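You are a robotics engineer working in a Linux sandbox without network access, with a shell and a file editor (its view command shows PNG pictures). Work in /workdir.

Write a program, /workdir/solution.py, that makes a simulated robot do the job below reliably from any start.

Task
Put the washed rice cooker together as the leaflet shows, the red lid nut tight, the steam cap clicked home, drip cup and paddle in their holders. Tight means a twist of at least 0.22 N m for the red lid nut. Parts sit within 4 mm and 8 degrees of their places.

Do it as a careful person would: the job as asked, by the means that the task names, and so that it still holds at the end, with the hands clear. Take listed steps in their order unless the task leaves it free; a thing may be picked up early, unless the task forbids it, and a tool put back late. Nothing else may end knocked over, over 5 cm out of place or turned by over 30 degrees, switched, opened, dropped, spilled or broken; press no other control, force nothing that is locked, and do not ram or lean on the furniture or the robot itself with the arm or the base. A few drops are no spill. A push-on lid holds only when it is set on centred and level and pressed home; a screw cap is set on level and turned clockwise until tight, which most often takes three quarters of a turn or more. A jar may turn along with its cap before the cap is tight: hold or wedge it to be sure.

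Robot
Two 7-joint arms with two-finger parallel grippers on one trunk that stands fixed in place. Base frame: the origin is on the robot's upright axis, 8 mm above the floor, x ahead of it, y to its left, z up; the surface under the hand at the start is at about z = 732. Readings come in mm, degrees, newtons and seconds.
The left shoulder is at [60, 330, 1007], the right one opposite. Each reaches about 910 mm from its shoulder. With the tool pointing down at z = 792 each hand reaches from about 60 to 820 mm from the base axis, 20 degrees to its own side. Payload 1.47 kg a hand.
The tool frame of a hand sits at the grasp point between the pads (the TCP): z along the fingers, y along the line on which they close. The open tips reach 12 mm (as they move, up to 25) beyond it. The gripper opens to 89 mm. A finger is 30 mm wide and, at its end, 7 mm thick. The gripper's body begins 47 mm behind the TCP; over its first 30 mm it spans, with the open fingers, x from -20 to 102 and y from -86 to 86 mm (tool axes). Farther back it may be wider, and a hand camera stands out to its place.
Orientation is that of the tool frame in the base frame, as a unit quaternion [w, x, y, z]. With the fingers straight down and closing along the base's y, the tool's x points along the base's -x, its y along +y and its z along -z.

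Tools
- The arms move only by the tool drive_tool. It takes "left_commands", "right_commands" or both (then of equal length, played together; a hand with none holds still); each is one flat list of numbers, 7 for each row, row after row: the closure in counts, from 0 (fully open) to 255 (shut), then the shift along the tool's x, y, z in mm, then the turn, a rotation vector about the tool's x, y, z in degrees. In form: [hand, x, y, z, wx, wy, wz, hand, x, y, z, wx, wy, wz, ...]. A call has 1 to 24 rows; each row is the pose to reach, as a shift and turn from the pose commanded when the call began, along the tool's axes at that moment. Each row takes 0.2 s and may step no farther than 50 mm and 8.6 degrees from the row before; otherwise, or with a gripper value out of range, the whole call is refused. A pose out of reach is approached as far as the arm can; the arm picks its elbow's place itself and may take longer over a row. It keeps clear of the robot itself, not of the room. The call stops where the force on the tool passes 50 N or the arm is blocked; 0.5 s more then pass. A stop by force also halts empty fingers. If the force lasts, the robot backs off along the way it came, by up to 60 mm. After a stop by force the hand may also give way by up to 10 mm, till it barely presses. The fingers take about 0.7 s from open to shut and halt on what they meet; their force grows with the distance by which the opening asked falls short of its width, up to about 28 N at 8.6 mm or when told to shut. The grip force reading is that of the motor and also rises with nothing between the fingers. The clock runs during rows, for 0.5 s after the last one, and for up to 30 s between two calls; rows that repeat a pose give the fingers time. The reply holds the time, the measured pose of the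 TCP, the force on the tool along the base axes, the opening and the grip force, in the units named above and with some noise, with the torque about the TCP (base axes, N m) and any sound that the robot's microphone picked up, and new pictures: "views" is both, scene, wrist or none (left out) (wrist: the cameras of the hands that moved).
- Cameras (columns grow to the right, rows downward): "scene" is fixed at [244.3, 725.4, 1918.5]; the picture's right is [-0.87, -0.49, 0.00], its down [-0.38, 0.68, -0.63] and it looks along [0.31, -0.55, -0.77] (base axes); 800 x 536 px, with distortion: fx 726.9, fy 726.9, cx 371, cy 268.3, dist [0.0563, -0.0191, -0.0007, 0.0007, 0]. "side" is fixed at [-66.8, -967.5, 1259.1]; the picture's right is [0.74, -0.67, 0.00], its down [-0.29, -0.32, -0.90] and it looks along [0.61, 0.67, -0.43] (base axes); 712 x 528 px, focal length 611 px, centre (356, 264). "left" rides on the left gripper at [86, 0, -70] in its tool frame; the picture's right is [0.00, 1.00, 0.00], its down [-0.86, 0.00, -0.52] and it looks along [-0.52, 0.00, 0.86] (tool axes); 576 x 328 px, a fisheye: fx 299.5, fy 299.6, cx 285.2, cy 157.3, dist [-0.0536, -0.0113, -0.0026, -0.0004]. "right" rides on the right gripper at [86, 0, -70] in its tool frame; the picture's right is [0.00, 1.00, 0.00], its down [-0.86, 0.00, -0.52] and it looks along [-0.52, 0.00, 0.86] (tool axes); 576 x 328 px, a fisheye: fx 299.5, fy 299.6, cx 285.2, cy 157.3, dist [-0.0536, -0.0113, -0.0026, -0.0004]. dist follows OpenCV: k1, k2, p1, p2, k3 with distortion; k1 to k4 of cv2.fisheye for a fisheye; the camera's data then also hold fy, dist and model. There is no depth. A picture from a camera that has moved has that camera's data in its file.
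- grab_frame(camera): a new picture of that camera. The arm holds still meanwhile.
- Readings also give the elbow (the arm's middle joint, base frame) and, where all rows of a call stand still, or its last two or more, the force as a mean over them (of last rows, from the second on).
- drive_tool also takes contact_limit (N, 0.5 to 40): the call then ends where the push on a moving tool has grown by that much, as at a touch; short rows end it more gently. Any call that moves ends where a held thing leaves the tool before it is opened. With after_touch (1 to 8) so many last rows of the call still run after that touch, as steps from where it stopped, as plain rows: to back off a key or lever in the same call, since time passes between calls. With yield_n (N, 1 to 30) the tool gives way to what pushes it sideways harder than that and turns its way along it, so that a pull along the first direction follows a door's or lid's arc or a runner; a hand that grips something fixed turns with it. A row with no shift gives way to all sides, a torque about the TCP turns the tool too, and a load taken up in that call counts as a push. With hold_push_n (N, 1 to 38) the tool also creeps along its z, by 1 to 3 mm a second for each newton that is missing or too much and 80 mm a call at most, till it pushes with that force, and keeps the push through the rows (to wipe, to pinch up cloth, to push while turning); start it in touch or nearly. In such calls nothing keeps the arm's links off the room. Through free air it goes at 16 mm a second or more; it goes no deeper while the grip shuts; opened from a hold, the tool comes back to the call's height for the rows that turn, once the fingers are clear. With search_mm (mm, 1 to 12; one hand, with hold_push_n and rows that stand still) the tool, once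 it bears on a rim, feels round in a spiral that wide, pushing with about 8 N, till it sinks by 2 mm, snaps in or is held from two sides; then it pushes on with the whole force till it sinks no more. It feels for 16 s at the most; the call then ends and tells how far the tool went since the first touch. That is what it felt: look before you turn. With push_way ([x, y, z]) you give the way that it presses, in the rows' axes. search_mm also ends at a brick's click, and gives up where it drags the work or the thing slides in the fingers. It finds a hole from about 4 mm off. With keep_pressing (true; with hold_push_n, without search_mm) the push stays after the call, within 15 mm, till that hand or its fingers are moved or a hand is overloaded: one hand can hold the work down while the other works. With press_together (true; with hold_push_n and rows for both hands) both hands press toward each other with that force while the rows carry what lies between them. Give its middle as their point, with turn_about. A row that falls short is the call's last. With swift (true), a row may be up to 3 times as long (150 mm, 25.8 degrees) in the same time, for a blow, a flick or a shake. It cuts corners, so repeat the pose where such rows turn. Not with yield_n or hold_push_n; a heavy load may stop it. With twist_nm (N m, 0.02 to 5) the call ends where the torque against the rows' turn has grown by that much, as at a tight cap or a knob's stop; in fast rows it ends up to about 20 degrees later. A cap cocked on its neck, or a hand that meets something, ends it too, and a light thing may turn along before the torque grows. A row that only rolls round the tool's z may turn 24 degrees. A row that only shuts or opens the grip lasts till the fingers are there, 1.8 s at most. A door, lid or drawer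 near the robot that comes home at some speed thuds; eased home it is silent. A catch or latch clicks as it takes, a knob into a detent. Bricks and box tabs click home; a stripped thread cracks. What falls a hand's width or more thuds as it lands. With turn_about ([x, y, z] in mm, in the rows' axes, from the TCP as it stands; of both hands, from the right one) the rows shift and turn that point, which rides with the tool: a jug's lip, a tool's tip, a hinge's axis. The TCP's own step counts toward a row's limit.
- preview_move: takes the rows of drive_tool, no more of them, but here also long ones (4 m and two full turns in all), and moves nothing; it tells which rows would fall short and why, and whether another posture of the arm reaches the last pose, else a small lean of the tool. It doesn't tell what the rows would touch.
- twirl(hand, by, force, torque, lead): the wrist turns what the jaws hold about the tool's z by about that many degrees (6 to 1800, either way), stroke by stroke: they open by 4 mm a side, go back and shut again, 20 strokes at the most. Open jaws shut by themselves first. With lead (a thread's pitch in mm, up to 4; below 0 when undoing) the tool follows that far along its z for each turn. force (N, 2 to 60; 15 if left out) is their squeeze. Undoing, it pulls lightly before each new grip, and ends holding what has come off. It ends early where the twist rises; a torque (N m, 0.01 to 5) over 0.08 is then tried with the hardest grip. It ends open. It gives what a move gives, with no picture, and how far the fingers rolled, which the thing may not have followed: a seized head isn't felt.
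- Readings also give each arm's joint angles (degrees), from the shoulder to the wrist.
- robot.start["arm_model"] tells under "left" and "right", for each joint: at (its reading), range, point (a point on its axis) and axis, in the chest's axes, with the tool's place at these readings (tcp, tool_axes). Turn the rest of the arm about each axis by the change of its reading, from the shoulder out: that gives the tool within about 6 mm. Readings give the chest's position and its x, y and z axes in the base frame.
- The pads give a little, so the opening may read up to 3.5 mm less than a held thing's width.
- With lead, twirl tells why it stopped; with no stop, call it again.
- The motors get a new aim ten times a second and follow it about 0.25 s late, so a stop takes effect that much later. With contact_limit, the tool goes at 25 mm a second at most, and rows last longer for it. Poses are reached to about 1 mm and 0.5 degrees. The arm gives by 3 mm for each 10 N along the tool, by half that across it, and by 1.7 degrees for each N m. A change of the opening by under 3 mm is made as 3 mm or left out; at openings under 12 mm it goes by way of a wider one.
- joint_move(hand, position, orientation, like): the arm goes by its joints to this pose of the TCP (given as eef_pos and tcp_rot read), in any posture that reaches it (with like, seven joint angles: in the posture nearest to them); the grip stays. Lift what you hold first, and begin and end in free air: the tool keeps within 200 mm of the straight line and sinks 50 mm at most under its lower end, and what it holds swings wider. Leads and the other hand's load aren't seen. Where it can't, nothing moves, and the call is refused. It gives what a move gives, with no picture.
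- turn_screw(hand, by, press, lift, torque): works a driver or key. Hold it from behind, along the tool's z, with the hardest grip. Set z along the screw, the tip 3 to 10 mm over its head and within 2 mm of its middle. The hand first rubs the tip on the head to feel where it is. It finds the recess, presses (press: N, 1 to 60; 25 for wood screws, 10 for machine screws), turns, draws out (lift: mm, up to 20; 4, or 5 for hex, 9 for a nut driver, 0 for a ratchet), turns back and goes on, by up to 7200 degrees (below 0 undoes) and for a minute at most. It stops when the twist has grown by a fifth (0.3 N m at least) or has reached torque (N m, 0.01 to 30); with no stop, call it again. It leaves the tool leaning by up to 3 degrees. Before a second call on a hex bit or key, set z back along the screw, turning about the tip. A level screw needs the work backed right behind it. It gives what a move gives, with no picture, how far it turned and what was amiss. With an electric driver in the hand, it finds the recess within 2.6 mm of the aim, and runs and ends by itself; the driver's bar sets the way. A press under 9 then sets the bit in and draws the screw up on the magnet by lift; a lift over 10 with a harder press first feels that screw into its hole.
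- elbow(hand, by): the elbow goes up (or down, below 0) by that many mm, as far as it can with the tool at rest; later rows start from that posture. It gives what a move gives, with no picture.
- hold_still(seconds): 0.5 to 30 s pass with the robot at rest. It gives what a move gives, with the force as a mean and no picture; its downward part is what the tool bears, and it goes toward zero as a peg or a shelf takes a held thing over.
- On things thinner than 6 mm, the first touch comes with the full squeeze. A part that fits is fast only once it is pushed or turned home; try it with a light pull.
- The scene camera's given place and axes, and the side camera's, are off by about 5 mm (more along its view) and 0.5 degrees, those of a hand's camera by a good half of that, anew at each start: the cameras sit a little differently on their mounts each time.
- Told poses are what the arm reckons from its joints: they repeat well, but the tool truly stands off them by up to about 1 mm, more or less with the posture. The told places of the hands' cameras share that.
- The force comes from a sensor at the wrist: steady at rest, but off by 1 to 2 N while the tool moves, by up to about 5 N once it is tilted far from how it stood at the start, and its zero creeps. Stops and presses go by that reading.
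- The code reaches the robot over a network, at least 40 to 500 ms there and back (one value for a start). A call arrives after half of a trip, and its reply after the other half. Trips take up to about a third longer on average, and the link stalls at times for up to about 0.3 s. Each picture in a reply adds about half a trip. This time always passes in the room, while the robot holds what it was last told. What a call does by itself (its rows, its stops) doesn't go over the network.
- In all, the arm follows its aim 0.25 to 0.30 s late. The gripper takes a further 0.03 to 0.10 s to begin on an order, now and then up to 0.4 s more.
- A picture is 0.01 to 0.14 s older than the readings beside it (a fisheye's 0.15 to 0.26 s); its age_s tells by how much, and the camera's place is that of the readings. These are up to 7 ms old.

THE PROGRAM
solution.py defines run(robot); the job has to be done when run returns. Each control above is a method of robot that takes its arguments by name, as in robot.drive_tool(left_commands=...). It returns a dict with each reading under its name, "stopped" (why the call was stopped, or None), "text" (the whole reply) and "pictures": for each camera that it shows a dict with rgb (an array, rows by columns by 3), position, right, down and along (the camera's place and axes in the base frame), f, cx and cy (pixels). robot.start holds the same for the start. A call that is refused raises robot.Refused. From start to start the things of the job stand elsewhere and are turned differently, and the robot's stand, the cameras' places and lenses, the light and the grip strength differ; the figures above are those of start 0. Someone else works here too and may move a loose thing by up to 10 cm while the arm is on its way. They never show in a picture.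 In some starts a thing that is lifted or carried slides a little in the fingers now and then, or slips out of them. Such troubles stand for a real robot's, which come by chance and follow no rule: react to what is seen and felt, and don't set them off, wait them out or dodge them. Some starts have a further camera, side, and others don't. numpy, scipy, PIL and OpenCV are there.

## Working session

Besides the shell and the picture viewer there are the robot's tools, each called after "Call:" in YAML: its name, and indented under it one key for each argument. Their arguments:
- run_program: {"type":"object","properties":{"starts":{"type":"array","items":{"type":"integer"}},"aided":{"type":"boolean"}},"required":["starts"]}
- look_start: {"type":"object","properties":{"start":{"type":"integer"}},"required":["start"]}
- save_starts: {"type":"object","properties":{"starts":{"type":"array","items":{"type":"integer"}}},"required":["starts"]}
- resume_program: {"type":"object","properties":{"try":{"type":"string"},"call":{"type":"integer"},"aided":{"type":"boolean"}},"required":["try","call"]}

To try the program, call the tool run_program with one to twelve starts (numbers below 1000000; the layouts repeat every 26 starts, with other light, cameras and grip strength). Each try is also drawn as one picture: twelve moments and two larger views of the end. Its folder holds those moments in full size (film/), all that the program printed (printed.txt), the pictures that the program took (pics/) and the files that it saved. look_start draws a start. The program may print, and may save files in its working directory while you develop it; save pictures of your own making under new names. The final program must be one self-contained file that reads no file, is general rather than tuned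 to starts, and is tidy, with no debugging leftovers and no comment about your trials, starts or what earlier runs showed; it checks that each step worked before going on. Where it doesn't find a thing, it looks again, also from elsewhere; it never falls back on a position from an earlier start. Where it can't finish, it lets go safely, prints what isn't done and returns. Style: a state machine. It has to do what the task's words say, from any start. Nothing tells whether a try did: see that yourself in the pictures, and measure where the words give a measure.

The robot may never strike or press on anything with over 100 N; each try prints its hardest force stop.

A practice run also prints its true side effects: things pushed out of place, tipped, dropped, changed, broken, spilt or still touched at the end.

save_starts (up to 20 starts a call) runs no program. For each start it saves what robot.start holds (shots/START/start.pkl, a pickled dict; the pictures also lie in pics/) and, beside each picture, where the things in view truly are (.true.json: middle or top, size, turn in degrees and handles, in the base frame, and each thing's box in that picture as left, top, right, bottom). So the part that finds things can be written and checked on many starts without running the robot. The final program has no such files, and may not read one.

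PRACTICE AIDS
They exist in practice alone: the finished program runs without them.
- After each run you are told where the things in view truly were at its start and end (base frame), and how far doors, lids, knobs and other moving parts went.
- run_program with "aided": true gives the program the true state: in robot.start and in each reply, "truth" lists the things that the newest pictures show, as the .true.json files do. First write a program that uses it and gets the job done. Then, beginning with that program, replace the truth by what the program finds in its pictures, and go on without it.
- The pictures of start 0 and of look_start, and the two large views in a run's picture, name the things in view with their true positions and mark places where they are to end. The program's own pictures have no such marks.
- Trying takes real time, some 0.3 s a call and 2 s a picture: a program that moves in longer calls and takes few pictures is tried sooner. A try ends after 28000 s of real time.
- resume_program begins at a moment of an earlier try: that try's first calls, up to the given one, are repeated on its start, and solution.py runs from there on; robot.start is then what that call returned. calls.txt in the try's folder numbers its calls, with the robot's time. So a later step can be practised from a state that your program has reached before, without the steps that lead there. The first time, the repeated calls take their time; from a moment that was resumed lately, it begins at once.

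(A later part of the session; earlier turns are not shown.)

```bash
cd /workdir; head -300 src/f_job.py
```

```text
# ---------------------------------------------------------------- the job

ATTEMPTS = 8
FAR, NEAR = 360, 230
PLAIN = .62
TIGHT = .31
PITCH = 1.25
STROKE = 240
NUT_OPENING = 55
OFF_CENTRE, PADDLE_OFF_CENTRE = 2.4, 3
PADDLE_PLAY, PADDLE_SNUG = 3.5, .17
OVERVIEW = {'left': [(140, 45), (140, 20), (400, 20), (400, 45)],
            'right': [(-180, 45), (-180, 20), (-480, 20), (-480, 45)]}
TABLE_TOUR = [(x, y) for y in (-660, -420, -180, 60, 300, 540) for x in (500, 800)]
PECKS = sorted(grid((3.9, 1.3), (3.9, 1.3), 0, 0, 0, 0), key=lambda peck: math.hypot(*peck))
TWISTS = [(0, 0, 0, 0, 0, angle) for angle in (.8, -.8, 1.6, -1.6)]
PROUD = {'nut': 4.5, 'cap': 1.5}
PRESS_TIPS = {lean: vec(-15 * (lean > 0), 0, tip_reach(0)) for lean in (0, 20, 35, 50)}
PROBE_TIPS = {lean: vec(-10, OPEN / 2 + 3.5, tip_reach(OPEN) - 5) for lean in (32, 45, 60)}
RECENTRE = {'gasket': 'insert', 'weight': 'lid', 'paddle': 'paddle', 'cup': 'lid'}


class Job:
    """The state machine. Each state is a method that returns the next state."""

    def __init__(self, robot):
        self.robot = robot
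        self.arms = {side: Arm(robot, side) for side in ('left', 'right')}
        self.arm = self.arms['left']
        self.world = World()
        self.planner = Planner(self.world, {side: arm.chain for side, arm in self.arms.items()})
        self.mounts = {}
        self.todo, self.done, self.on_block = list(ORDER), [], set(ON_BLOCK)
        self.failures, self.failed_moves, self.doubt_cup = 0, [], False
        self.move = self.held = self.goal = self.rounds = None

    def run(self):
        state = self.survey
        while state:
            try:
                state = state()
            except (Trouble, self.robot.Refused) as trouble:
                print('Trouble:', trouble)
                self.failures += 1
                state = self.recover if self.failures < ATTEMPTS + 3 else None
        if self.todo:
            print('Not done:', ', '.join(KIT[name].label for name in self.todo))

    @property
    def name(self):
        return self.todo[0]

    @property
    def part(self):
        return KIT[self.name]

    # ------------------------------------------------------------ states: finding things

    def survey(self):
        """Looks over the whole table with both hands."""
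        views = []
        for side, arm in self.arms.items():
            pictures = []
            for y, lean in OVERVIEW[side]:
                self.travel(arm, shifted(tool(0, lean), (500 + 4 * lean, y, 1080)))
                pictures.append((arm.picture(), arm.pose))
            self.mounts[side], _ = camera_mount(pictures)
            views += [View(picture, hand, arm.width, self.mounts[side]) for picture, hand in pictures]
        self.world.take_stock(views)
        return self.look_again

    def look_again(self):
        """Takes closer looks for as long as something is missing."""
        for first in range(0, len(TABLE_TOUR), 2):
            if self.world.poses.keys() < KIT.keys():
                self.world.take_stock([view for place in TABLE_TOUR[first:first + 2]
                                       for view in self.looks_at(vec(*place, self.world.table), 2)])
        missing = [KIT[name].label for name in KIT if name not in self.world.poses]
        if missing:
            print('Not found:', ', '.join(missing))
            return self.finish
        self.planner.mark_table()
        return self.plan

    def search(self):
        """Looks for a part that is not where it was: first round its last place, then all over the table."""
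        world, name, part = self.world, self.name, self.part
        last = vec(*world.poses[name][:2, 3], world.table)
        world.let_fall(name)
        tour = sorted((vec(*place, world.table) for place in TABLE_TOUR), key=lambda place: norm(place - last))
        used = 2 * max(self.failures - 1, 0)
        for place in [last] + tour:
            views = list(self.looks_at(place, 3, FAR, used))
            world.follow('body', self.done, views)
            world.follow('block', self.on_block, views)
            if self.stands_at(shifted(world.seat_of(name), PROUD.get(name, 0) * UP), place, views):
                return self.inspect if name in self.done else self.secure
            if name in ON_BLOCK and self.stands_at(world.poses['block'] @ part.on_block, place, views):
                self.on_block.add(name)
                return self.plan
            pose, merit = world.find_fallen(name, views, place, 230)
            if merit > SURE - .1 and part.rests:
                centre = part.centre(pose)
                pose, merit = world.find_fallen(name, list(self.looks_at(centre, 3, NEAR, used)), centre, 35)
            if merit > SURE:
                world.poses[name], self.doubt_cup = pose, name == 'cup'
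                return self.plan
        print('Not found:', self.part.label)
        return self.finish

    # ------------------------------------------------------------ states: moving a part

    def plan(self):
        if not self.todo:
            return self.finish
        self.move = self.planner.next_move(self.name, self.world.seat_of(self.name), self.failed_moves)
        self.use(self.move.side)
        return self.approach

    def approach(self):
        """Hovers over the part and sees exactly where it is."""
        arm, pick = self.arm, self.move.pick
        hand = pick.pose @ self.move.grip.pose
        hovers = [shifted(hand, 45 * way_off(hand) - back * hand[:3, 2]) for back in (25, 0)]
        arm.fingers(OPEN)
        self.travel(arm, hovers[np.isinf(arm.chain.solve(hovers, pick.joints)[1]).argmin()], pick.joints)
        spread = IN_PLACE if self.name in (*self.on_block, *self.done) else ON_TABLE
        view = self.look()
        pose, share = self.world.track(self.name, [view], pick.pose, spread, self.part.level(pick.pose))
        if self.world.certainty(self.name, [view], pose, share) < .42:
            raise Trouble('the %s is not where it was' % self.part.label)
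        self.world.poses[self.name] = pose
        return self.probe_cup if self.doubt_cup and self.move.kind == 'seat' and tilt_of(pose) < 10 else self.grasp

    def probe_cup(self):
        """The cup looks much the same on any narrow side, so after a fall a finger's corner feels for its mouth."""
        hand = self.point_at(47.5, OPEN, PROBE_TIPS, 13)
        self.arm.sink(hand, 3, 1.5)
        self.doubt_cup = (self.arm.pose - hand)[2, 3] > 3.5
        self.arm.glide(shifted(hand, 35 * UP), 10)
        return self.turn_cup if self.doubt_cup else self.plan

    def turn_cup(self):
        """Takes the cup's next narrow side for its mouth."""
        self.world.poses['cup'] = self.world.poses['cup'] @ CUP_TURNS[1]
        self.failures += 1
        return self.plan if self.failures < ATTEMPTS else self.finish

    def grasp(self):
        arm, grip, pose = self.arm, self.move.grip, self.world.poses[self.name]
        hand, hold = pose @ grip.pose, grip.hold
        up, feel = way_off(hand), hold.touch is not None and tilt_of(pose @ inv(hold.rest)) < 5
        arm.fingers(grip.opening)
        arm.reach(shifted(hand, 32 * up), PAD)
        if arm.sink(shifted(hand, 3 * feel * up), 4, up=up):
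            if (arm.pose - hand)[:3, 3] @ up > 3 + 3 * feel:
                raise Trouble('the fingers met something on their way to the %s' % self.part.label)
            arm.nudge(1.5 * up)
        elif not feel:
            arm.settle(hand, PAD)
        if feel:
            arm.sink(shifted(hand, -5 * UP), 3, 1)
            arm.nudge(hold.touch * UP)
        arm.fingers(0)
        if not (-4.5 < arm.width - hold.width < 3 if hold.seats else 5 < arm.width < grip.opening - 3):
            raise Trouble('the fingers did not close on the %s' % self.part.label)
        self.held = inv(arm.pose) @ pose
        for either in self.arms.values():
            either.heard = ''
        if self.name in self.done:
            return self.poise if self.name == 'paddle' else self.recentre
        return self.drag if self.move.kind == 'drag' else self.lift

    def drag(self):
        """Slides a part that can only be pinched along the table, to where it can be gripped."""
        self.arm.glide(self.hand_for(self.move.put.pose, 2), 4, 1.2, contact_limit=12)
        self.world.poses[self.name] = self.arm.pose @ self.held
        self.let_go()
        self.failures += 1
        return self.search if self.failures < ATTEMPTS else self.finish

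    def lift(self):
        """Raises the part; on the table, it is first drawn clear of anything that overhangs it or pokes through it."""
        arm, part, pose = self.arm, self.part, self.world.poses[self.name]
        up = way_off(arm.pose)
        slides = self.name == 'gasket' or tilt_of(pose @ inv(self.move.grip.hold.rest)) < 5
        if slides and self.name not in self.on_block and apply(pose, part.hull)[:, 2].min() < self.world.table + 6:
            aside = self.planner.way_up(self.name, pose @ part.slant, up)
            self.rock(shifted(pose @ part.slant, aside), 2)
        arm.nudge(50 * up, 4)
        self.check_hold()
        return self.carry

    def carry(self):
        part, move = self.part, self.move
        self.goal = move.put.pose
        self.rounds = [PECKS[:1], PECKS[:1] + TWISTS * bool(part.points_at) + PECKS[1:9], PECKS[:1] + PECKS[9:21]]
        self.travel(self.arm, self.hand_for(self.goal @ part.slant, move.hover), move.put.joints)
        self.check_hold()
        self.on_block.discard(self.name)
        return self.align if move.kind == 'seat' else self.set_down

    def set_down(self):
        """Rests the part on the table."""
        arm, slant = self.arm, self.part.slant
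        if not arm.sink(self.hand_for(self.goal @ slant, 4), 3):
            arm.sink(self.hand_for(self.goal, -30), 3, 1.5)
        if tilt_of(slant):
            self.rock(arm.pose @ self.held @ inv(slant), 1, contact_limit=5)
        self.check_hold()
        self.world.poses[self.name] = shifted(self.goal, (arm.pose @ self.held - self.goal)[:3, 3] * (1, 1, 0))
        self.let_go()
        if self.failures >= ATTEMPTS:
            return self.finish
        return self.plan if self.move.kind == 'relay' and self.move.grip.hold.cost < ASKEW else self.search

    def align(self):
        """Sees the part and its seat in one picture, and brings the part over the seat."""
        arm, part = self.arm, self.part
        for _ in range(4):
            view = self.look()
            self.check_hold()
            self.see_held(view)
            self.see_cooker([view], part.host)
            self.goal = self.world.nearest_seat(self.name) @ self.move.cant
            hover = self.hand_for(self.goal @ part.slant, np.clip(self.height(), part.entry + 14, part.entry + 30))
            if norm((hover - arm.pose)[:3, 3]) < 5 and norm(turn_of(inv(hover) @ arm.pose)) < 3:
                break
            arm.glide(hover, 5, 2)
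            arm.check_way()
        return self.lower

    def lower(self):
        """Lowers the part into its seat. Where it stays on the rim, looks anew and feels round a few times."""
        arm, entry, slant, proud = self.arm, self.part.entry, self.part.slant, PROUD.get(self.name, 0)
        above = entry + 4
        for peck in self.rounds.pop(0):
            goal = varied(self.goal, [peck])[0]
            arm.reach(self.hand_for(goal @ slant, above), self.held[:3, 3])
            landed = (tilt_of(slant) > 0 and not self.tip_in(goal)) or self.slide_in(goal)
            self.check_hold()
            if landed and self.height() < proud + self.tips_clear() + 3.5 + tilt_of(slant) / 2:
                return self.poise if self.name == 'paddle' else self.release
            if not landed:
                break
            if not tilt_of(slant):
                above = self.height() + 3
        self.rock(goal @ slant, max(entry + 14, above + 5))
        if not self.rounds:
            raise Trouble('the %s does not go into its seat' % self.part.label)
        return self.align

    def recentre(self):
        """Slides a part that has crept aside back to the middle of its seat."""
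        self.goal = self.world.centred(self.name)
        self.arm.reach(self.hand_for(self.goal, 0), self.held[:3, 3])
        return self.release

    def poise(self):
        """The paddle does not stand by itself, so it is turned until its blade touches both walls of its holder."""
        arm, seat = self.arm, self.world.nearest_seat('paddle')
        above = (arm.pose @ self.held - seat)[2, 3] + 1
        arm.nudge(1.5 * UP)
        arm.reach(self.hand_for(seat, above), PAD)
        idle = arm.torque[2]
        for angle in PADDLE_PLAY + np.arange(0, 3.5, .6):
            arm.reach(self.hand_for(seat @ spin(angle), above), PAD)
            if idle - arm.torque[2] > PADDLE_SNUG:
                break
        self.goal = seat @ spin(PADDLE_PLAY)
        return self.release

    def release(self):
        self.world.poses[self.name] = shifted(self.goal @ inv(self.move.cant), PROUD.get(self.name, 0) * UP)
        self.let_go()
        return self.inspect if self.name in self.done else self.check

    def check(self):
        """Sees whether the part sits where it should."""
        views = itertools.chain([self.look()], self.looks_at(self.part.centre(self.goal), 2, NEAR))
        if not any(self.see_cooker([view], self.name) for view in views):
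            raise Trouble('the %s is not in its seat' % self.part.label)
        return self.secure

    def secure(self):
        return {'nut': self.take_nut, 'cap': self.press_cap}.get(self.name, self.advance)

    def advance(self):
        print('The %s is in place.' % self.part.label)
        self.done.append(self.todo.pop(0))
        self.failures, self.failed_moves = 0, []
        if self.done[-1] in RECENTRE:
            self.todo.insert(0, RECENTRE[self.done[-1]])
            return self.inspect
        return self.plan

    def inspect(self):
        """Sees whether a part with play has stayed near enough to the middle of its seat."""
        poses, name = self.world.poses, self.name
        if name == 'paddle':
```

```bash
cd /workdir; tail -n +301 src/f_job.py
```

```text
            views, allowed = self.looks_at(apply(poses[name], 70 * UP), 3, 280), PADDLE_OFF_CENTRE
        else:
            views, allowed = self.looks_at(KIT['body'].centre(poses['body']), 1, 310), OFF_CENTRE
        if not self.see_cooker(list(views), name) and self.failures < 2:
            raise Trouble('the %s has left its seat' % self.part.label)
        off = apply(self.world.centred(name) - poses[name], self.part.hull[:, 2].max() / 2 * UP)
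        if norm(off[:2]) > allowed and self.failures < 3:
            self.failures += 1
        else:
            self.todo.pop(0)
            self.failures = 0
        return self.plan

    # ------------------------------------------------------------ states: nut and cap

    def take_nut(self):
        """Sets the nearer hand round the nut. It comes in leaning, which needs less reach than upright."""
        nut = self.world.poses['nut'][:3, 3]
        self.use(min(self.arms, key=lambda side: norm(nut - self.arms[side].chain.shoulder)))
        arm = self.arm
        arm.fingers(NUT_OPENING)
        self.travel(arm, self.at_nut(nut + 35 * UP, 12))
        arm.reach(self.at_nut(nut + 26 * UP, 8), PAD)
        if arm.sink(self.at_nut(nut, 8), 4):
            raise Trouble('the fingers met something on their way to the nut')
        arm.glide(self.at_nut(nut, 0))
        return self.run_down

    def run_down(self):
        """Turns the nut in long strokes until it meets resistance."""
        for _ in range(10):
            self.regrip_nut(STROKE / 2)
            if not self.arm.screw(STROKE, 10, PITCH, twist_nm=.15):
                return self.tighten
        raise Trouble('the nut does not take')

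    def tighten(self):
        """Turns the nut in small steps until the wrist reads enough torque."""
        arm = self.arm
        idle = self.regrip_nut(0)
        for _ in range(40):
            arm.screw(2, 10, PITCH)
            if arm.torque[2] - idle > TIGHT:
                return self.leave_nut
        return self.run_down

    def leave_nut(self):
        arm, poses = self.arm, self.world.poses
        arm.fingers(NUT_OPENING)
        nut = vec(*arm.aim[:2, 3], self.world.seat_of('nut')[2, 3])
        arm.screw(turn_of(inv(arm.aim) @ self.at_nut(nut, 0))[2], 23)
        arm.glide(self.at_nut(nut + 30 * UP, 10), 10)
        arm.glide(self.at_nut(nut + 60 * UP, 25))
        poses['nut'] = frame(nut)
        view = self.look()
        self.see_cooker([view], 'lid')
        self.see_cooker([view], 'nut')
        return self.advance

    def press_cap(self):
        """Presses the cap with the shut fingertips, ever harder, until it is heard to snap."""
        hand = self.point_at(26, 0, PRESS_TIPS, 6)
        arm, idle = self.arm, self.arm.force
        arm.sink(shifted(hand, -10 * UP), 4, 2)
        for _ in range(18):
            load = arm.force - idle
            if self.snapped() or load[2] > 42 or not arm.nudge(load * (.5, .5, 0) - 3.5 * UP):
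                break
        arm.glide(shifted(hand, 35 * UP), 10)
        if not self.snapped():
            raise Trouble('the steam cap did not click')
        self.world.poses['cap'] = self.world.seat_of('cap')
        return self.advance

    # ------------------------------------------------------------ states: trouble and end

    def recover(self):
        """Frees the hand after trouble, and goes on to look for the part."""
        arm = self.arm
        self.failed_moves += [self.move] * bool(self.move)
        if self.held is not None:
            self.world.poses[self.name] = arm.pose @ self.held
            if arm.width > 3:
                return self.put_aside
        self.held = None
        if arm.closure == 255:
            arm.fingers(max(self.move.grip.opening, arm.width + 10))
        arm.nudge(45 * UP, 10)
        if not self.todo or self.failures >= ATTEMPTS:
            return self.finish
        return self.survey if self.planner.area is None else self.search

    def put_aside(self):
        """Takes the part to a free spot; if that has failed already, sets it down on what is under it."""
        if self.move.kind == 'aside':
            pose = self.world.poses[self.name] @ inv(self.part.slant)
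            self.goal = shifted(pose, (self.world.table - apply(pose, self.part.hull)[:, 2].min()) * UP)
            return self.set_down
        self.move = self.planner.way_out(self.name, self.move)
        self.arm.nudge(10 * UP, 5)
        return self.carry

    def finish(self):
        for arm in self.arms.values():
            self.park(arm)

    # ------------------------------------------------------------ helpers

    def travel(self, arm, goal, seed=None):
        """Takes the arm to goal. A load is ferried gently, unless the wrist would pass through its straight posture."""
        joints, strain = arm.chain.solve([goal], seed)
        if not np.isfinite(strain[0]):
            raise Trouble('a pose is out of the %s arm\'s reach' % arm.side)
        load = (self.name, self.held) if self.held is not None and arm is self.arm else None
        gentle = bool(load) and min(arm.joints[5], joints[0, 5]) > STRAIGHT_WRIST
        for start, end in self.planner.route(arm, goal, joints[0], load, gentle):
            if not gentle:
                arm.swing(*end)
            elif unit((start[0] - end[0])[:3, 3])[2] > .7:
                arm.ferry(start, end, contact_limit=8)
            else:
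                arm.ferry(start, end)

    def park(self, arm):
        outward = np.sign(arm.chain.shoulder[1])
        goal = shifted(tool(20 * outward, 20), (400, 460 * outward, 1080))
        if norm((goal - arm.pose)[:3, 3]) > 10:
            self.travel(arm, goal)

    def use(self, side):
        """Makes this the working arm, with the other one out of its way."""
        for arm in self.arms.values():
            if arm.side != side:
                self.park(arm)
        self.arm = self.arms[side]

    def look(self):
        return View(self.arm.picture(), self.arm.pose, self.arm.width, self.mounts[self.arm.side])

    def looks_at(self, place, count, distance=FAR, used=0):
        """Yields up to count views of the place from above, each from elsewhere."""
        for side, pose, joints in self.planner.viewpoints(place, distance, self.todo[:1], used)[:count]:
            self.use(side)
            self.travel(self.arm, pose, joints)
            self.arm.fingers(OPEN)
            yield self.look()

    def sight(self, name, pose, views, least):
        """How surely the views show a thing about at pose; where that is more than least, notes its place."""
        world = self.world
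        if not views:
            return 0
        if name == 'paddle':
            pose, share = world.hunt(name, views, varied(pose, grid(0, 0, 0, 0, (8, 2), 0)), LEANING, frame(), 5)
        else:
            pose, share = world.track(name, views, pose, ON_TABLE if name == 'insert' else IN_PLACE)
        if name == 'pin' and not world.fills(name, views, pose):  # the red ring round its hole looks alike
            return 0
        if name == self.name and not self.part.rests and world.is_cocked(name, views, pose, share):
            return 0
        certainty = world.certainty(name, views, pose, share)
        if certainty > least:
            world.poses[name] = pose
        return certainty

    def stands_at(self, pose, place, views):
        """Whether the views of a place plainly show the part at a pose near it."""
        return norm((pose[:3, 3] - place)[:2]) < 200 and self.sight(self.name, pose, views, PLAIN) > PLAIN

    def see_cooker(self, views, name):
        """Places the cooker as the views see it, then one of its parts on it; tells whether that part was seen."""
        poses = self.world.poses
        before = poses['body']
        hidden = sum(map(len, self.world.shown('body', before, views))) < 23
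        body = 0 if hidden else self.sight('body', before, views, SURE)
        self.world.move(self.done, poses['body'] @ inv(before))
        part = body if name == 'body' else self.sight(name, poses[name], views, SURE)
        if not hidden and max(body, part) < .15:
            raise Trouble('the %s is not where it should be' % KIT[name].label)
        return part > SURE

    def see_held(self, view):
        """Sees how the part sits in the fingers; it may have slid down, drooped or swivelled."""
        world, prior = self.world, view.hand @ self.held
        pose, share = world.track(self.name, [view], prior, IN_HAND, inv(self.held) @ frame(PAD))
        pivot = inv(prior) @ frame(apply(view.hand, PAD), (0, 0, bearing(view.hand[:3, 1]) - 90))
        droop = abs(self.held[1, 3]) > 30 and (18, 6)
        for doubtful, middle, spans in ((.8, -9, (0, 0, (6, 4), droop, 0, 0)),
                                        (.5, 14, (not droop and (10, 10), 0, (28, 14), droop, (24, 12), 0))):
            if share < doubtful:
                guesses = varied(shifted(prior, middle * UP), grid(*spans), pivot)
                slid, better = world.hunt(self.name, [view], guesses, SLID, pivot, 14)
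                pose, share = (slid, better) if better > share + .2 else (pose, share)
        if share < .42:
            raise Trouble('the %s does not sit in the fingers as it should' % self.part.label)
        self.held, world.poses[self.name] = inv(view.hand) @ pose, pose

    def point_at(self, height, opening, tips, above):
        """Brings one of the tips to that much above a height on the part's axis; gives the hand's pose down there."""
        place = apply(self.world.poses[self.name], height * UP)
        side, hand, tip = self.planner.poke(self.name, place, self.arm.side, opening, tips)
        self.use(side)
        self.arm.fingers(opening)
        self.travel(self.arm, shifted(hand, 35 * UP))
        self.arm.reach(shifted(hand, above * UP), tip)
        return hand

    def snapped(self):
        return any('snap' in arm.heard for arm in self.arms.values())

    def hand_for(self, pose, above):
        return shifted(pose, above * UP) @ inv(self.held)

    def height(self):
        """How far the held part is above its goal."""
        return (self.arm.pose @ self.held - self.goal)[2, 3]

    def check_hold(self):
        if self.arm.width < 3:
            raise Trouble('the %s slipped out of the fingers' % self.part.label)

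    def let_go(self):
        self.arm.fingers(self.move.grip.opening)
        self.held = None
        self.arm.nudge(48 * way_off(self.arm.pose), 10)

    def rock(self, pose, above, **options):
        """Eases the part to that much above pose, its low edge on a straight line; tells whether it got there."""
        hull = self.part.hull
        edge = apply(self.held, hull[apply(self.part.slant, hull)[:, 2].argmin()])
        return self.arm.glide(self.hand_for(pose, above), 5, 1.2, edge, **options)

    def tip_in(self, goal):
        """Dips the low edge of a slanted part into its seat and levels it on the way down; tells whether it got in."""
        arm, part = self.arm, self.part
        return not arm.sink(self.hand_for(goal @ part.slant, part.entry - 4), 3, 2) \
            and self.rock(goal, part.entry - 40, contact_limit=6)

    def slide_in(self, goal):
        """Feels the part straight down towards goal; tells whether it got as far as it can go."""
        arm, entry, proud = self.arm, self.part.entry, PROUD.get(self.name, 0)
        if self.tips_clear():
            arm.sink(self.hand_for(goal, self.tips_clear() + 1.5), 3, 1.5)
            return True
        landed = any(arm.sink(self.hand_for(goal, depth), 3, stride) for depth, stride in
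                     ((entry - 4, 2), (proud + 3, 4), (proud - 12, 1.2)) if depth < self.height())
        if proud + 2 < self.height() < entry - 2.5:
            arm.sink(self.hand_for(goal, proud - 1), 7, 1.5)
        return landed

    def tips_clear(self):
        """How high the gasket has to stay for the fingertips under its flange to keep off the pot's rim."""
        tips = apply(inv(self.held), [(x, 0, tip_reach(self.arm.width)) for x in (-15, 15)])
        return max(self.part.entry - tips[:, 2].min(), 2) if self.name == 'gasket' else 0

    def at_nut(self, foot, lean):
        """The hand's pose with its pads beside a nut that stands at foot."""
        hand = shifted(tool(bearing(foot - self.arm.chain.shoulder), lean), foot + 14 * UP)
        return hand @ frame(-PAD)

    def regrip_nut(self, back):
        """Opens, unwinds the wrist by whole flats to about back and shuts; gives the open hand's torque reading."""
        arm = self.arm
        arm.fingers(NUT_OPENING)
        arm.screw(-60 * round((arm.chain.roll_sense * arm.joints[6] + back) / 60), 23)
        place = (*self.world.poses['body'][:2, 3], self.world.seat_of('nut')[2, 3] + 30)
        arm.reach(shifted(tool(bearing(arm.pose[:3, 0]), 0), place), PAD)
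        idle = arm.torque[2]
        arm.fingers(0)
        if abs(arm.width - KIT['nut'].holds[0].width) > 5:
            raise Trouble('the fingers did not close on the nut')
        return idle


def run(robot):
    Job(robot).run()
```

```bash
cd /workdir; cat src/c_vision.py
```

```text
# ---------------------------------------------------------------- seeing

TABLE_ABOUT = 732
SURE = .52
FLAT_TOPS = ('block', 'lid')
ON_TABLE = (3, 3, .7, 0, 0, 3)
IN_PLACE = (1.5, 1.5, .7, 0, 0, 1)
IN_HAND = (2, .5, 2, 1.5, 3, 1.5)
LEANING = (1.5, 1.5, .7, 0, 3, 1)
SLID = (3, .5, 4, 3, 3, 1.5)
SEARCHED = (9, 9, 1, 0, 0, 9)
PROPPED = (9, 9, 12, 9, 9, 9)
COCKED = (2, 2, 3, 3, 3, 1)
STRAIGHT_CUP = Box((-24.2, 24.2), (-10.2, 10.2), (1, 47), 3.3, ways=(2,))
STEEP = [spin(turn) @ tipped(tilt, 0, 0) for tilt in (48, 72) for turn in range(0, 360, 20)]


class View:
    """A picture from a hand's fisheye camera, with maps of its edges and colours."""

    def __init__(self, picture, hand, opening, mount):
        told = frame(picture['position'], turn_of(np.transpose([picture[k] for k in ('right', 'down', 'along')])))
        self.pose, self.hand = told @ mount, hand
        self.focal, self.centre = vec(picture['f'], picture['fy']), vec(picture['cx'], picture['cy'])
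        self.bend = np.r_[picture['dist'][::-1], 1]
        rgb = picture['rgb'].astype(np.float32)
        self.light = cv2.GaussianBlur((rgb / 255) ** 2.2, (0, 0), .6)
        self.log = np.log(cv2.GaussianBlur(rgb, (0, 0), .9) + 12)
        gx, gy = (cv2.Sobel(self.log, cv2.CV_32F, *way, scale=1 / 8) for way in ((1, 0), (0, 1)))
        xx, yy, xy = (gx * gx).mean(2), (gy * gy).mean(2), (gx * gy).mean(2)
        self.grain = cv2.GaussianBlur(np.dstack([xx - yy, 2 * xy]) / (xx + yy + .035 ** 2)[..., None], (0, 0), .8)
        rows, columns = np.indices(rgb.shape[:2])
        self.clear = (np.hypot(columns - self.centre[0], rows - self.centre[1]) < .98 * self.focal[0]).astype(np.uint8)
        self.clear[:3] = self.clear[-14:] = self.clear[:, :3] = self.clear[:, -3:] = 0
        for box in finger_boxes(opening) if opening is not None else ():
            self.blot(self.clear, apply(hand, box.outline()))
        warmth = cv2.blur(self.log @ WARMER, (5, 5))
        self.bare = np.clip(1.9 - warmth + np.percentile(warmth[self.clear > 0], 25), .25, 1)

    def project(self, points):
        local = (points - self.pose[:3, 3]) @ self.pose[:3, :3]
        r = np.hypot(local[..., 0], local[..., 1]) + 1e-9
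        angle = np.minimum(np.arctan2(r, local[..., 2]), 1.35)
        return local[..., :2] * (angle * np.polyval(self.bend, angle ** 2) / r)[..., None] * self.focal + self.centre

    def blot(self, mask, points, value=0):
        cv2.fillConvexPoly(mask, cv2.convexHull(self.project(points).round().astype(np.int32)), value)

    def overlooks(self, places, steepness=.68):
        """Whether the camera looks down on each place steeply enough."""
        return unit(self.pose[:3, 3] - places)[..., 2] > steepness

    def faces(self, place):
        return unit(place - self.pose[:3, 3]) @ self.pose[:3, 2] > .35

    def shows(self, place):
        return self.overlooks(place, .45) and self.lookup(self.clear, self.project(place))

    def lookup(self, image, pixels):
        index = np.clip(pixels + .5, 0, vec(*image.shape[1::-1]) - 1).astype(np.int32)
        return image[index[..., 1], index[..., 0]]

    def trace(self, poses, edges):
        """Pixels and normals in the picture of edges placed at each of the poses."""
        turn = poses[:, :3, :3].transpose(0, 2, 1)
        points = edges[:, :3] @ turn + poses[:, None, :3, 3]
        pixels = self.project(points)
        return pixels, unit(self.project(points + .2 * edges[:, 3:] @ turn) - pixels)[..., ::-1] * (-1, 1)

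    def snap(self, pixels, normals, reach):
        """How far along each normal the nearest strong edge lies; nan where there is none."""
        steps = np.arange(-reach - 1, reach + 1.1, .5)
        line = pixels[:, None] + normals[:, None] * steps[:, None]
        along = normals[:, None, ::-1] * (-1, 1)
        profile = sum(cv2.remap(self.light, (line + k * along).astype(np.float32), None, cv2.INTER_CUBIC)
                      for k in (-1.2, 0, 1.2)).clip(0) / 3
        slope = norm(profile[:, 2:] - profile[:, :-2])
        shade = np.log(profile ** (1 / 2.2) + .08)
        contrast = norm(shade[:, 4:] - shade[:, :-4])
        before, here, after = slope[:, :-2], slope[:, 1:-1], slope[:, 2:]
        free = self.lookup(self.clear, line) > 0
        peak = (here >= before) & (here > after) & (contrast > .07) & free[:, 4:] & free[:, :-4]
        merit = peak * np.sqrt(contrast) * np.exp(-.8 * (steps[2:-2] / reach) ** 2)
        offset = steps[2:-2] + .25 * (before - after) / np.minimum(before - 2 * here + after, -1e-9)
        best = np.arange(len(pixels)), merit.argmax(1)
        return np.where(peak[best], offset[best], np.nan)


class Patch:
    """A view's pixels round a centre, and how far each of them has the colours of a part."""

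    def __init__(self, view, part, centre):
        width = 2 * part.radius + 26
        size = int(min(width / .7, 220))
        self.view, self.part = view, part
        self.zoom = size * norm(centre - view.pose[:3, 3]) / (view.focal[0] * width)
        self.offset = size / 2 - self.zoom * view.project(centre)
        mask, log = (cv2.warpAffine(image, np.c_[self.zoom * np.eye(2), self.offset], (size, size))
                     for image in (view.clear, view.log))
        self.mask = mask > 0
        self.ends = np.cumsum([len(solid.outline()) for solid in part.solids])[:-1]
        self.colours = []
        for blob in part.blobs if self.mask.any() else ():
            values = log[self.mask] @ blob.colour
            ground, peak = np.percentile(values, (35, 96))
            self.colours.append(np.clip((values - ground) / max(peak - ground, 1.1) * 4 - 1.8, 0, 1))

    def overlap(self, pose):
        """How many pixels lie both in the part's silhouette and its colours, and how many in either or are hidden."""
        corners = self.view.project(apply(pose, self.part.hull)) * self.zoom + self.offset
        outlines = [cv2.convexHull(points) for points in np.split(corners.round().astype(np.int32), self.ends)]
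        counts = np.zeros(2)
        for blob, colour in zip(self.part.blobs, self.colours):
            shape = np.zeros(self.mask.shape, np.uint8)
            for outline in outlines[blob.first:]:
                cv2.fillConvexPoly(shape, outline, 1)
            seen = shape[self.mask]
            counts += colour @ seen * vec(1, -1) + (0, colour.sum() + .6 * seen.sum() + .4 * shape.sum())
        return counts


def resemblance(patches, pose):
    both, either = sum(patch.overlap(pose) for patch in patches)
    return both / (either + 1)


def climb(patches, pose, steps):
    """Shifts and turns a part by the steps (6 sizes, base axes) for as long as its silhouettes fit better."""
    best, steps = resemblance(patches, pose), np.diag(steps)[np.flatnonzero(steps)]
    for _ in range(6):
        before = best
        for step in np.r_[steps, -steps]:
            trial = varied(pose, [step], patches[0].part.level(pose))[0]
            pose, best = best_fit([(pose, best), (trial, resemblance(patches, trial))])
        if best == before:
            break
    return pose, best


def agreement(views, edges, poses):
    """For each pose, how well the edges (one array for each view) lie on edges of the pictures."""
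    total, seen = np.zeros(len(poses)), np.zeros(len(poses))
    for view, lines in zip(views, edges):
        pixels, normals = view.trace(poses, lines)
        grain, clear = view.lookup(view.grain, pixels), view.lookup(view.clear, pixels)
        x, y = normals[..., 0], normals[..., 1]
        total += (clear * (grain[..., 0] * (x * x - y * y) + grain[..., 1] * 2 * x * y)).sum(1)
        seen += clear.sum(1)
    return total / np.maximum(seen, .6 * max(map(len, edges)) + 1)


def varied(pose, changes, pivot=frame()):
    """The pose shifted and turned by each row (x, y, z, turn about x, y, z) of changes, in its frame pivot."""
    changes = np.array(changes, float)
    steps = np.tile(np.eye(4), (len(changes), 1, 1))
    steps[:, :3, :3], steps[:, :3, 3] = rotation(changes[:, 3:]), changes[:, :3]
    return pose @ pivot @ steps @ inv(pivot)


def grid(*spans):
    """All combinations of values; each span is (limit, step), or 0 for a value that stays 0."""
    return list(itertools.product(*(np.arange(-span[0], span[0] + 1e-6, span[1]) if span else [0] for span in spans)))


def sweep(views, edges, pose, changes, pivot=frame()):
    poses = varied(pose, changes, pivot)
    scores = [agreement(views, edges, some) for some in np.array_split(poses, 1 + len(poses) // 2000)]
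    return poses[np.concatenate(scores).argmax()]


def fit(views, edges, guess, spread, prior=None, pivot=frame(), reaches=(4, 3, 2, 2)):
    """Refines a pose on the pictures' edges, with spread (6 sigmas) round prior. Gives it and its share of hits."""
    pose, prior = guess, guess if prior is None else prior
    stiffness = 1 / np.square(np.maximum(spread, 1e-3))
    for reach in reaches:
        probes = varied(pose, np.r_[np.zeros((1, 6)), .01 * np.eye(6)], pivot)
        slopes, offsets = [], []
        for view, lines in zip(views, edges):
            pixels, normals = view.trace(probes, lines)
            clear = view.lookup(view.clear, pixels[0]) > 0
            if clear.any():
                slopes.append(((pixels[1:] - pixels[0]) * normals[0]).sum(2).T[clear] / .01)
                offsets.append(view.snap(pixels[0, clear], normals[0, clear], reach))
        if not offsets:
            return guess, 0
        slopes, offsets = np.vstack(slopes), np.nan_to_num(np.concatenate(offsets), nan=1e3)
        away, step = inv(prior @ pivot) @ pose @ pivot, np.zeros(6)
        for scale in np.geomspace(reach, reach / 2.2, 6):
            weights = 1 / (1 + ((offsets - slopes @ step) / scale) ** 2) ** 2
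            step = np.linalg.solve(slopes.T @ (slopes * weights[:, None]) + np.diag(stiffness),
                                   slopes.T @ (weights * offsets) - stiffness * np.r_[away[:3, 3], turn_of(away)])
        pose = varied(pose, [step], pivot)[0]
    return pose, (abs(offsets - slopes @ step) < 1).sum() / max(len(offsets), .35 * max(map(len, edges)), 10)


def best_fit(fits):
    return max(fits, key=lambda found: found[1])


def camera_mount(pictures):
    """How the camera really sits against its told place, from (picture, hand pose) pairs with open fingers."""
    views = [View(picture, hand, None, frame()) for picture, hand in pictures]
    for view in views:
        view.pose = inv(view.hand) @ view.pose
    edges = [np.vstack([line.edges() for line in OPEN_FINGERS])] * len(views)
    guesses = varied(frame(), grid((9, .75), (9, .75), (6, 2), 0, 0, 0))
    seen, share = best_fit(fit(views, edges, guess, (5, 5, 5, .3, .3, .3), frame(), frame(CAMERA_AT))
                           for guess in guesses[np.argsort(-agreement(views, edges, guesses))[:4]])
    return inv(views[0].pose) @ inv(seen) @ views[0].pose, share


class World:
    """Where the table and the things are believed to be."""

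    def __init__(self):
        self.table = TABLE_ABOUT
        self.poses = {}

    def gap(self, points, skip=(), extra=None):
        """Distance of each point from the nearest thing."""
        gap = np.full(points.shape[:-1], 150.0)
        for name, pose in {**self.poses, **(extra or {})}.items():
            near = norm(points - pose[:3, 3]) < 260
            if name not in skip and near.any():
                local = apply(inv(pose), points[near])
                gap[near] = np.min([gap[near]] + [solid.distance(local) for solid in KIT[name].solids], 0)
        return gap

    def edges(self, name, pose, views):
        """For each view, those of the thing's marks that nothing hides."""
        return [self.visible(name, pose, view.pose[:3, 3]) for view in views]

    def shown(self, name, pose, views):
        """For each view, those of the thing's marks that are in its picture."""
        return [lines[view.lookup(view.clear, view.project(apply(pose, lines[:, :3]))) > 0]
                for view, lines in zip(views, self.edges(name, pose, views))]

    def certainty(self, name, views, pose, share):
        """How sure a fit is: its hits count as far as the pictures' edges also run the way of the marks."""
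        return math.sqrt(1.2 * share * max(agreement(views, self.shown(name, pose, views), pose[None])[0], 0))

    def visible(self, name, pose, eye):
        marks = [*KIT[name].marks, *KIT[name].underside * (tilt_of(pose) > 30)]
        lines = np.vstack([mark.edges(apply(inv(pose), eye)) for mark in marks])
        return lines[self.in_sight(apply(pose, lines[:, :3]), eye, extra={name: pose})]

    def in_sight(self, points, eye, skip=(), extra=None):
        rays = points[..., None, :] + unit(eye - points)[..., None, :] * np.linspace(2.5, 6, 70).cumsum()[:, None]
        return self.gap(rays, skip, extra).min(-1) > -.3

    def track(self, name, views, prior, spread, pivot=frame()):
        """Fits a thing that is expected near prior; a fit farther off wins only where it is clearly better."""
        edges = self.edges(name, prior, views)
        near, share = fit(views, edges, prior, spread, prior, pivot)
        loosest = np.argsort(spread[:3])[1:]
        guess = sweep(views, edges, prior, grid(*(i in loosest and (3 * spread[i], .7) for i in range(6))), pivot)
        far, better = fit(views, self.edges(name, guess, views), guess, spread, prior, pivot)
        return (far, better) if better > share + .08 else (near, share)

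    def hunt(self, name, views, guesses, spread, pivot, reach):
        """The best fit of a thing that may be up to reach pixels off any of the guesses."""
        reaches = np.geomspace(reach, 2, 5).round()
        rough = [(*fit(views, self.edges(name, guess, views), guess, spread, guess, pivot, reaches), guess)
                 for guess in guesses]
        return best_fit(fit(views, self.edges(name, pose, views), pose, spread, guess, pivot)
                        for pose, _, guess in sorted(rough, key=lambda found: -found[1])[:6])

    def follow(self, name, riders, views):
        """Finds a thing in the views again if it was shoved aside, and moves its riders along with it."""
        old = self.poses[name]
        views = [view for view in views if view.shows(KIT[name].centre(old))]
        if len(views) < 2:
            return
        pose, share = self.track(name, views, old, ON_TABLE)
        if share < .6:
            edges = [lines[::1 + len(lines) // 50] for lines in self.edges(name, old, views[:1])]
            guess = sweep(views[:1], edges, old, grid((105, 3), (105, 3), 0, 0, 0, (44, 4)))
            pose, share = self.hunt(name, views, varied(guess, grid(0, 0, 0, 0, 0, (40, 8))), SEARCHED, frame(), 8)
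        if share > .6:
            self.move([name, *riders], pose @ inv(old))

    def move(self, names, change):
        self.poses.update({name: change @ self.poses[name] for name in names})

    def let_fall(self, name):
        """Takes a lost part to be over whatever is under its last place, as high as it could stick up."""
        part, place = KIT[name], self.poses[name][:2, 3]
        for height in range(250, 0, -10):
            self.poses[name] = frame((*place, self.table + height)) @ part.attitudes()[0]
            if self.leeway(apply(self.poses[name], part.hull), name).min() < part.radius / 2:
                break

    def places(self, around=(680, -70), reach=(350, 750), height=0):
        return vec(*around[:2], self.table + height) + grid((reach[0], 7), (reach[1], 7), 0)

    def uncovered(self, view, name, plain=(), margin=0):
        """The view without the pixels that show known things, but for this one and the flat tops of the plain ones."""
        mask, rest = np.ones_like(view.clear), copy.copy(view)
        for other in KIT:
            if other != name and other in self.poses and view.faces(self.poses[other][:3, 3]):
                for i, solid in enumerate(KIT[other].solids):
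                    view.blot(mask, apply(self.poses[other], solid.outline()), int(other in plain and i < 2))
        rest.clear = view.clear * cv2.erode(mask, np.ones((2 * margin + 1,) * 2))
        return rest

    def likeness(self, name, views, centres, on_table, spokes):
        """For each centre, how well the colours along the spokes round it suit the thing."""
        total, seen, blobs = np.zeros(len(centres)), np.zeros(len(centres)), KIT[name].blobs
        for view in views:
            near = view.overlooks(centres, .68 if on_table else .45)
            for blob in blobs:
                inner, outer = (view.project(centres[near, None] + r * spokes) for r in (blob.inner, blob.outer))
                clear, image = view.lookup(view.clear, inner) * view.lookup(view.clear, outer), view.log @ blob.colour
                excess = np.clip(view.lookup(image, inner) - view.lookup(image, outer), -.5 * on_table, 1)
                total[near] += (clear * excess * (view.lookup(view.bare, outer) if on_table else 1)).sum(1)
                seen[near] += clear.sum(1)
        return total / np.maximum(seen, (10 if on_table else 20) * len(blobs))

    def candidates(self, name, views, centres, on_table, lean=frame()):
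        """The few centres, clear of the other things, at which the colours best suit the thing at this lean."""
        spokes, found = apply(lean, Ring(1, 0).edges()[:, :3]), []
        scores = self.likeness(name, views, centres, on_table, spokes)
        for _ in range(40):
            if scores.max(initial=0) < .27 or len(found) == 5:
                break
            centre, score = centres[scores.argmax()], scores.max()
            scores[norm(centres - centre) < 25] = 0
            low = vec(*centre[:2], min(centre[2], self.table + 20)) if on_table else centre
            if self.gap(low + .8 * KIT[name].blobs[0].inner * spokes, (name,)).min() > 0:
                found.append((centre, score))
        return found

    def find(self, name, views, places, leeway=1):
        """The pose in which the thing stands upright at one of the places, and how sure that is."""
        part, fits = KIT[name], [(None, 0)]
        middle, spread = frame(part.middle * UP), (9, 9, leeway, 0, 0, 9)
        circular = isinstance(part.marks[0], Ring)
        outline = part.marks[0].edges() if circular else World().visible(name, frame(), 1e4 * UP)
        span = (min(.6 * (part.blobs[0].outer - part.blobs[0].inner), 27.5), 2.5)
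        changes = grid(span, span, leeway > 4 and (leeway, 4), 0, 0, not circular and (180, 6))
        bare = [self.uncovered(view, name) for view in views]
        for centre, score in self.candidates(name, bare, places + part.middle * UP, True):
            if math.sqrt(score) < best_fit(fits)[1]:
                break
            near = [view for view in views if view.overlooks(centre)]
            pose = sweep(near, [outline] * len(near), frame(centre) @ inv(middle), changes)
            pose, _ = fit(near, [outline] * len(near), pose, spread)
            guesses = [self.aligned(name, near, pose)] if circular else [pose, pose @ spin(90)]
            pose, share = self.hunt(name, near, guesses, spread, middle, 4)
            fits.append((pose, share * math.sqrt(score)))
        return best_fit(fits)

    def aligned(self, name, views, pose):
        """A thing with a round outline at pose, turned about its axis so that its other marks fit as well."""
        part = KIT[name]
        if part.turns == ROUND or not isinstance(part.marks[0], Ring):
            return pose
        marks = np.vstack([mark.edges(1e4 * UP) for mark in part.marks[1:]])
        return sweep(views, [marks] * len(views), pose, grid(0, 0, 0, 0, 0, (180, 1)))

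    def find_fallen(self, name, views, around, reach):
        """The pose of a part that lies near around in any way, and how sure that is."""
        part = KIT[name]
        step = 7 + part.blobs[0].inner / 20
        centres = vec(*around[:2], self.table + 108) + grid((reach, step), (reach, step), (102, step))
        centres = centres[self.leeway(centres, name) < part.radius]
        if part.rests:
            pose, merit = self.find_tumbled(name, views, centres)
            if name == 'cup' and merit > 0 and abs(pose[2, 1]) > .9:
                above = [view for view in views if view.shows(part.centre(pose))]
                pose = max(pose @ CUP_TURNS, key=lambda turned: self.flare(above, turned))
            return pose, merit
        fits = [self.find(name, views, self.places(around, (reach, reach)))]
        for leans in ([frame()], STEEP):
            if best_fit(fits)[1] < .7:
                pose, merit = self.find_propped(name, views, centres, step, leans)
                fits.append((pose, merit - .1))
                centres = centres[self.gap(centres, (name,)) < part.radius / 2]
        return best_fit(fits)

    def leeway(self, points, name):
        """Distance of each point from the table or the nearest thing but this one."""
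        return np.minimum(self.gap(points, (name,)), points[..., 2] - self.table)

    def unsettled(self, name, pose):
        """How far a part at pose would float above what is under it, or sink into it."""
        return abs(self.leeway(apply(pose, KIT[name].hull), name).min())

    def find_tumbled(self, name, views, centres):
        """The pose of a small part near one of the centres, by its silhouettes and edges, and how sure that is."""
        part, fits = KIT[name], [(None, 0)]
        views = [self.uncovered(view, name, FLAT_TOPS * (name != 'cup'), 3) for view in views]  # all three are pale
        for centre, _ in self.candidates(name, views, centres, False):
            near = [view for view in views if view.shows(centre) and self.in_sight(centre, view.pose[:3, 3], (name,))]
            patches = [Patch(view, part, centre) for view in near]
            rough = [climb(patches, shifted(pose, centre - part.centre(pose)), (3, 3, 3, 0, 0, 0))
                     for pose in part.attitudes() * (len(near) > 1)]
            for pose, _ in sorted(rough, key=lambda found: -found[1])[:10]:
                for steps in ((1.5, 1.5, 1.5, 0, 0, 6), (1.5, 1.5, 1.5, 6, 6, 6)):
                    pose, _ = climb(patches, pose, steps)
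                    edges = self.edges(name, pose, near)
                    pose, _ = fit(near, edges, pose, 2 * vec(*steps), pivot=part.level(pose), reaches=(5, 4, 3, 2, 2))
                    merit = math.sqrt(resemblance(patches, pose) * max(agreement(near, edges, pose[None])[0], 0) * 1.6)
                    fits.append((pose, merit - self.doubt(name, pose, tilted=steps[3] > 0)))
        return best_fit(fits)

    def doubt(self, name, pose, tilted):
        """How much speaks against a small part lying so: it floats or sinks, or is tilted with nothing to lean on."""
        unpropped = self.gap(apply(pose, KIT[name].hull), (name,)).min() - KIT[name].radius / 5
        return np.clip(.015 * (self.unsettled(name, pose) - 2), 0, .15) + tilted * np.clip(.03 * unpropped, .07, .25)

    def fills(self, name, views, pose):
        """Whether a part's silhouettes at pose have its colours."""
        part = KIT[name]
        return resemblance([Patch(self.uncovered(view, name, FLAT_TOPS, 3), part, part.centre(pose))
                            for view in views], pose) > .42

    def is_cocked(self, name, views, pose, share):
        """Whether a wide part with this share of hits fits clearly better when it is allowed to tilt."""
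        tilted, better = fit(views, self.edges(name, pose, views), pose, COCKED, pivot=KIT[name].level(pose))
        return tilt_of(tilted) > 1.4 and better > share + .1

    def flare(self, views, pose):
        """How far the outline of a cup that lies flat widens towards the end that is its mouth at pose."""
        total = 0
        for view in views:
            for side in np.split(STRAIGHT_CUP.edges(apply(inv(pose), view.pose[:3, 3])), 2):
                (pixels,), (normals,) = view.trace(pose[None], side)
                outward = np.sign(normals[0] @ (pixels[0] - view.project(KIT['cup'].centre(pose))))
                offsets = outward * view.snap(pixels, normals, 4)
                total += np.median(np.nan_to_num(offsets[::-1] - offsets)[:len(side) // 3])
        return total

    def find_propped(self, name, views, centres, step, leans):
        """The pose of a large round part that lies on or against others at about one of the leans, and its merit."""
        part, fits = KIT[name], [(None, 0)]
        middle, span = frame(part.middle * UP), (1.6 * step, .4 * step)
        attitudes = [spin(turn) @ tipped(tilt, part.middle, 0) for tilt in (-35, -10, 22) for turn in range(0, 360, 24)]
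        rough = [(shifted(lean, centre), score) for lean in leans
                 for centre, score in self.candidates(name, views, centres, False, lean)]
        over_seat = part.centre(self.seat_of(name)) + step * UP
        hunch = [(frame(over_seat), 1)] if sum(bool(view.shows(over_seat)) for view in views) > 1 else []
        for about, score in sorted(rough, key=lambda found: -found[1])[:3] + hunch:
            near, guesses = [view for view in views if view.overlooks(about[:3, 3], .45)], []
            edges = [part.marks[0].edges()] * len(near)
            for pose in about @ attitudes:
                pose = sweep(near, edges, pose, grid(span, span, span, 0, 0, 0))
                guesses.append(fit(near, edges, pose, PROPPED, pivot=middle, reaches=(8, 5, 3, 2)))
            guesses.sort(key=lambda found: -found[1])
            pose, share = self.hunt(name, near, [self.aligned(name, near, pose) for pose, _ in guesses[:8]],
                                    PROPPED, middle, 4)
            if self.unsettled(name, pose) < 9 and self.gap(apply(pose, [part.hull.mean(0)]), (name,))[0] > 0:
                details = [lines[abs(norm(lines[:, :2]) - part.marks[0].radius) > 3]
                           for lines in self.shown(name, pose, near)]  # the outlines of these parts are much alike
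                _, detail = fit(near, details, pose, np.zeros(6), reaches=(2,))
                fits.append((pose, math.sqrt(share * detail * min(1, 2 * score))))
        return best_fit(fits)

    def find_block(self, views):
        """The block hardly stands out from the table, so it is found from the red pin in it."""
        home = KIT['pin'].on_block
        pin, _ = self.find('pin', views, self.places(height=home[2, 3]))
        if pin is None:
            return None, 0
        near = [view for view in views if view.overlooks(pin[:3, 3])]
        outline = [KIT['block'].marks[0].edges()] * len(near)
        pose = sweep(near, outline, pin @ inv(home), grid((12, 2), (12, 2), 0, 0, 0, (180, 2)), home)
        return fit(near, outline, pose, (9, 9, 1, 0, 0, 9))

    def set_block(self, pose, names):
        self.poses['block'] = pose
        self.poses.update({name: pose @ KIT[name].on_block for name in names})

    def take_stock(self, views):
        """Looks for the things that are not known yet; the first of them also gives the table's height."""
        for name in SEARCH_ORDER:
            if name not in self.poses:
                pose, merit = self.find_block(views) if name == 'block' else \
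                    self.find(name, views, self.places(), leeway=3 if self.poses else 24)
                if merit > SURE:
                    self.poses[name] = pose
                    self.table = np.median([self.poses[known][2, 3] for known in SEARCH_ORDER if known in self.poses])
                    if name == 'block':
                        self.set_block(pose, ON_BLOCK)
        for name in self.poses.keys() & SEARCH_ORDER:
            self.poses[name][2, 3] = self.table

    def seat_of(self, name):
        """Where the part belongs. Parts with play in their host are drawn towards the body's axis."""
        part, body = KIT[name], self.poses['body']
        seat = self.poses[part.host] @ part.seat
        if part.host in ('pot', 'gasket'):
            seat[:2, 3] = (seat[:2, 3] + body[:2, 3]) / 2
        if part.points_at:
            return frame(seat[:3, 3], (0, 0, bearing(apply(body, part.points_at) - seat[:3, 3])))
        return seat

    def nearest_seat(self, name):
        """Of the ways in which the part fits its seat, the one that takes the least turning."""
        part, pose, seat = KIT[name], self.poses[name], self.seat_of(name)
        if part.turns == ROUND:
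            return frame(seat[:3, 3], (0, 0, bearing(pose[:3, 0])))
        return min((seat @ spin(turn) for turn in part.turns), key=lambda turned: norm(turn_of(inv(pose) @ turned)))

    def centred(self, name):
        """The middle of the play that a seated part has."""
        pose = self.poses[name]
        if KIT[name].host == 'body':
            return self.nearest_seat(name)
        return shifted(pose, (self.poses['body'] - pose)[:3, 3] * (1, 1, 0))
```

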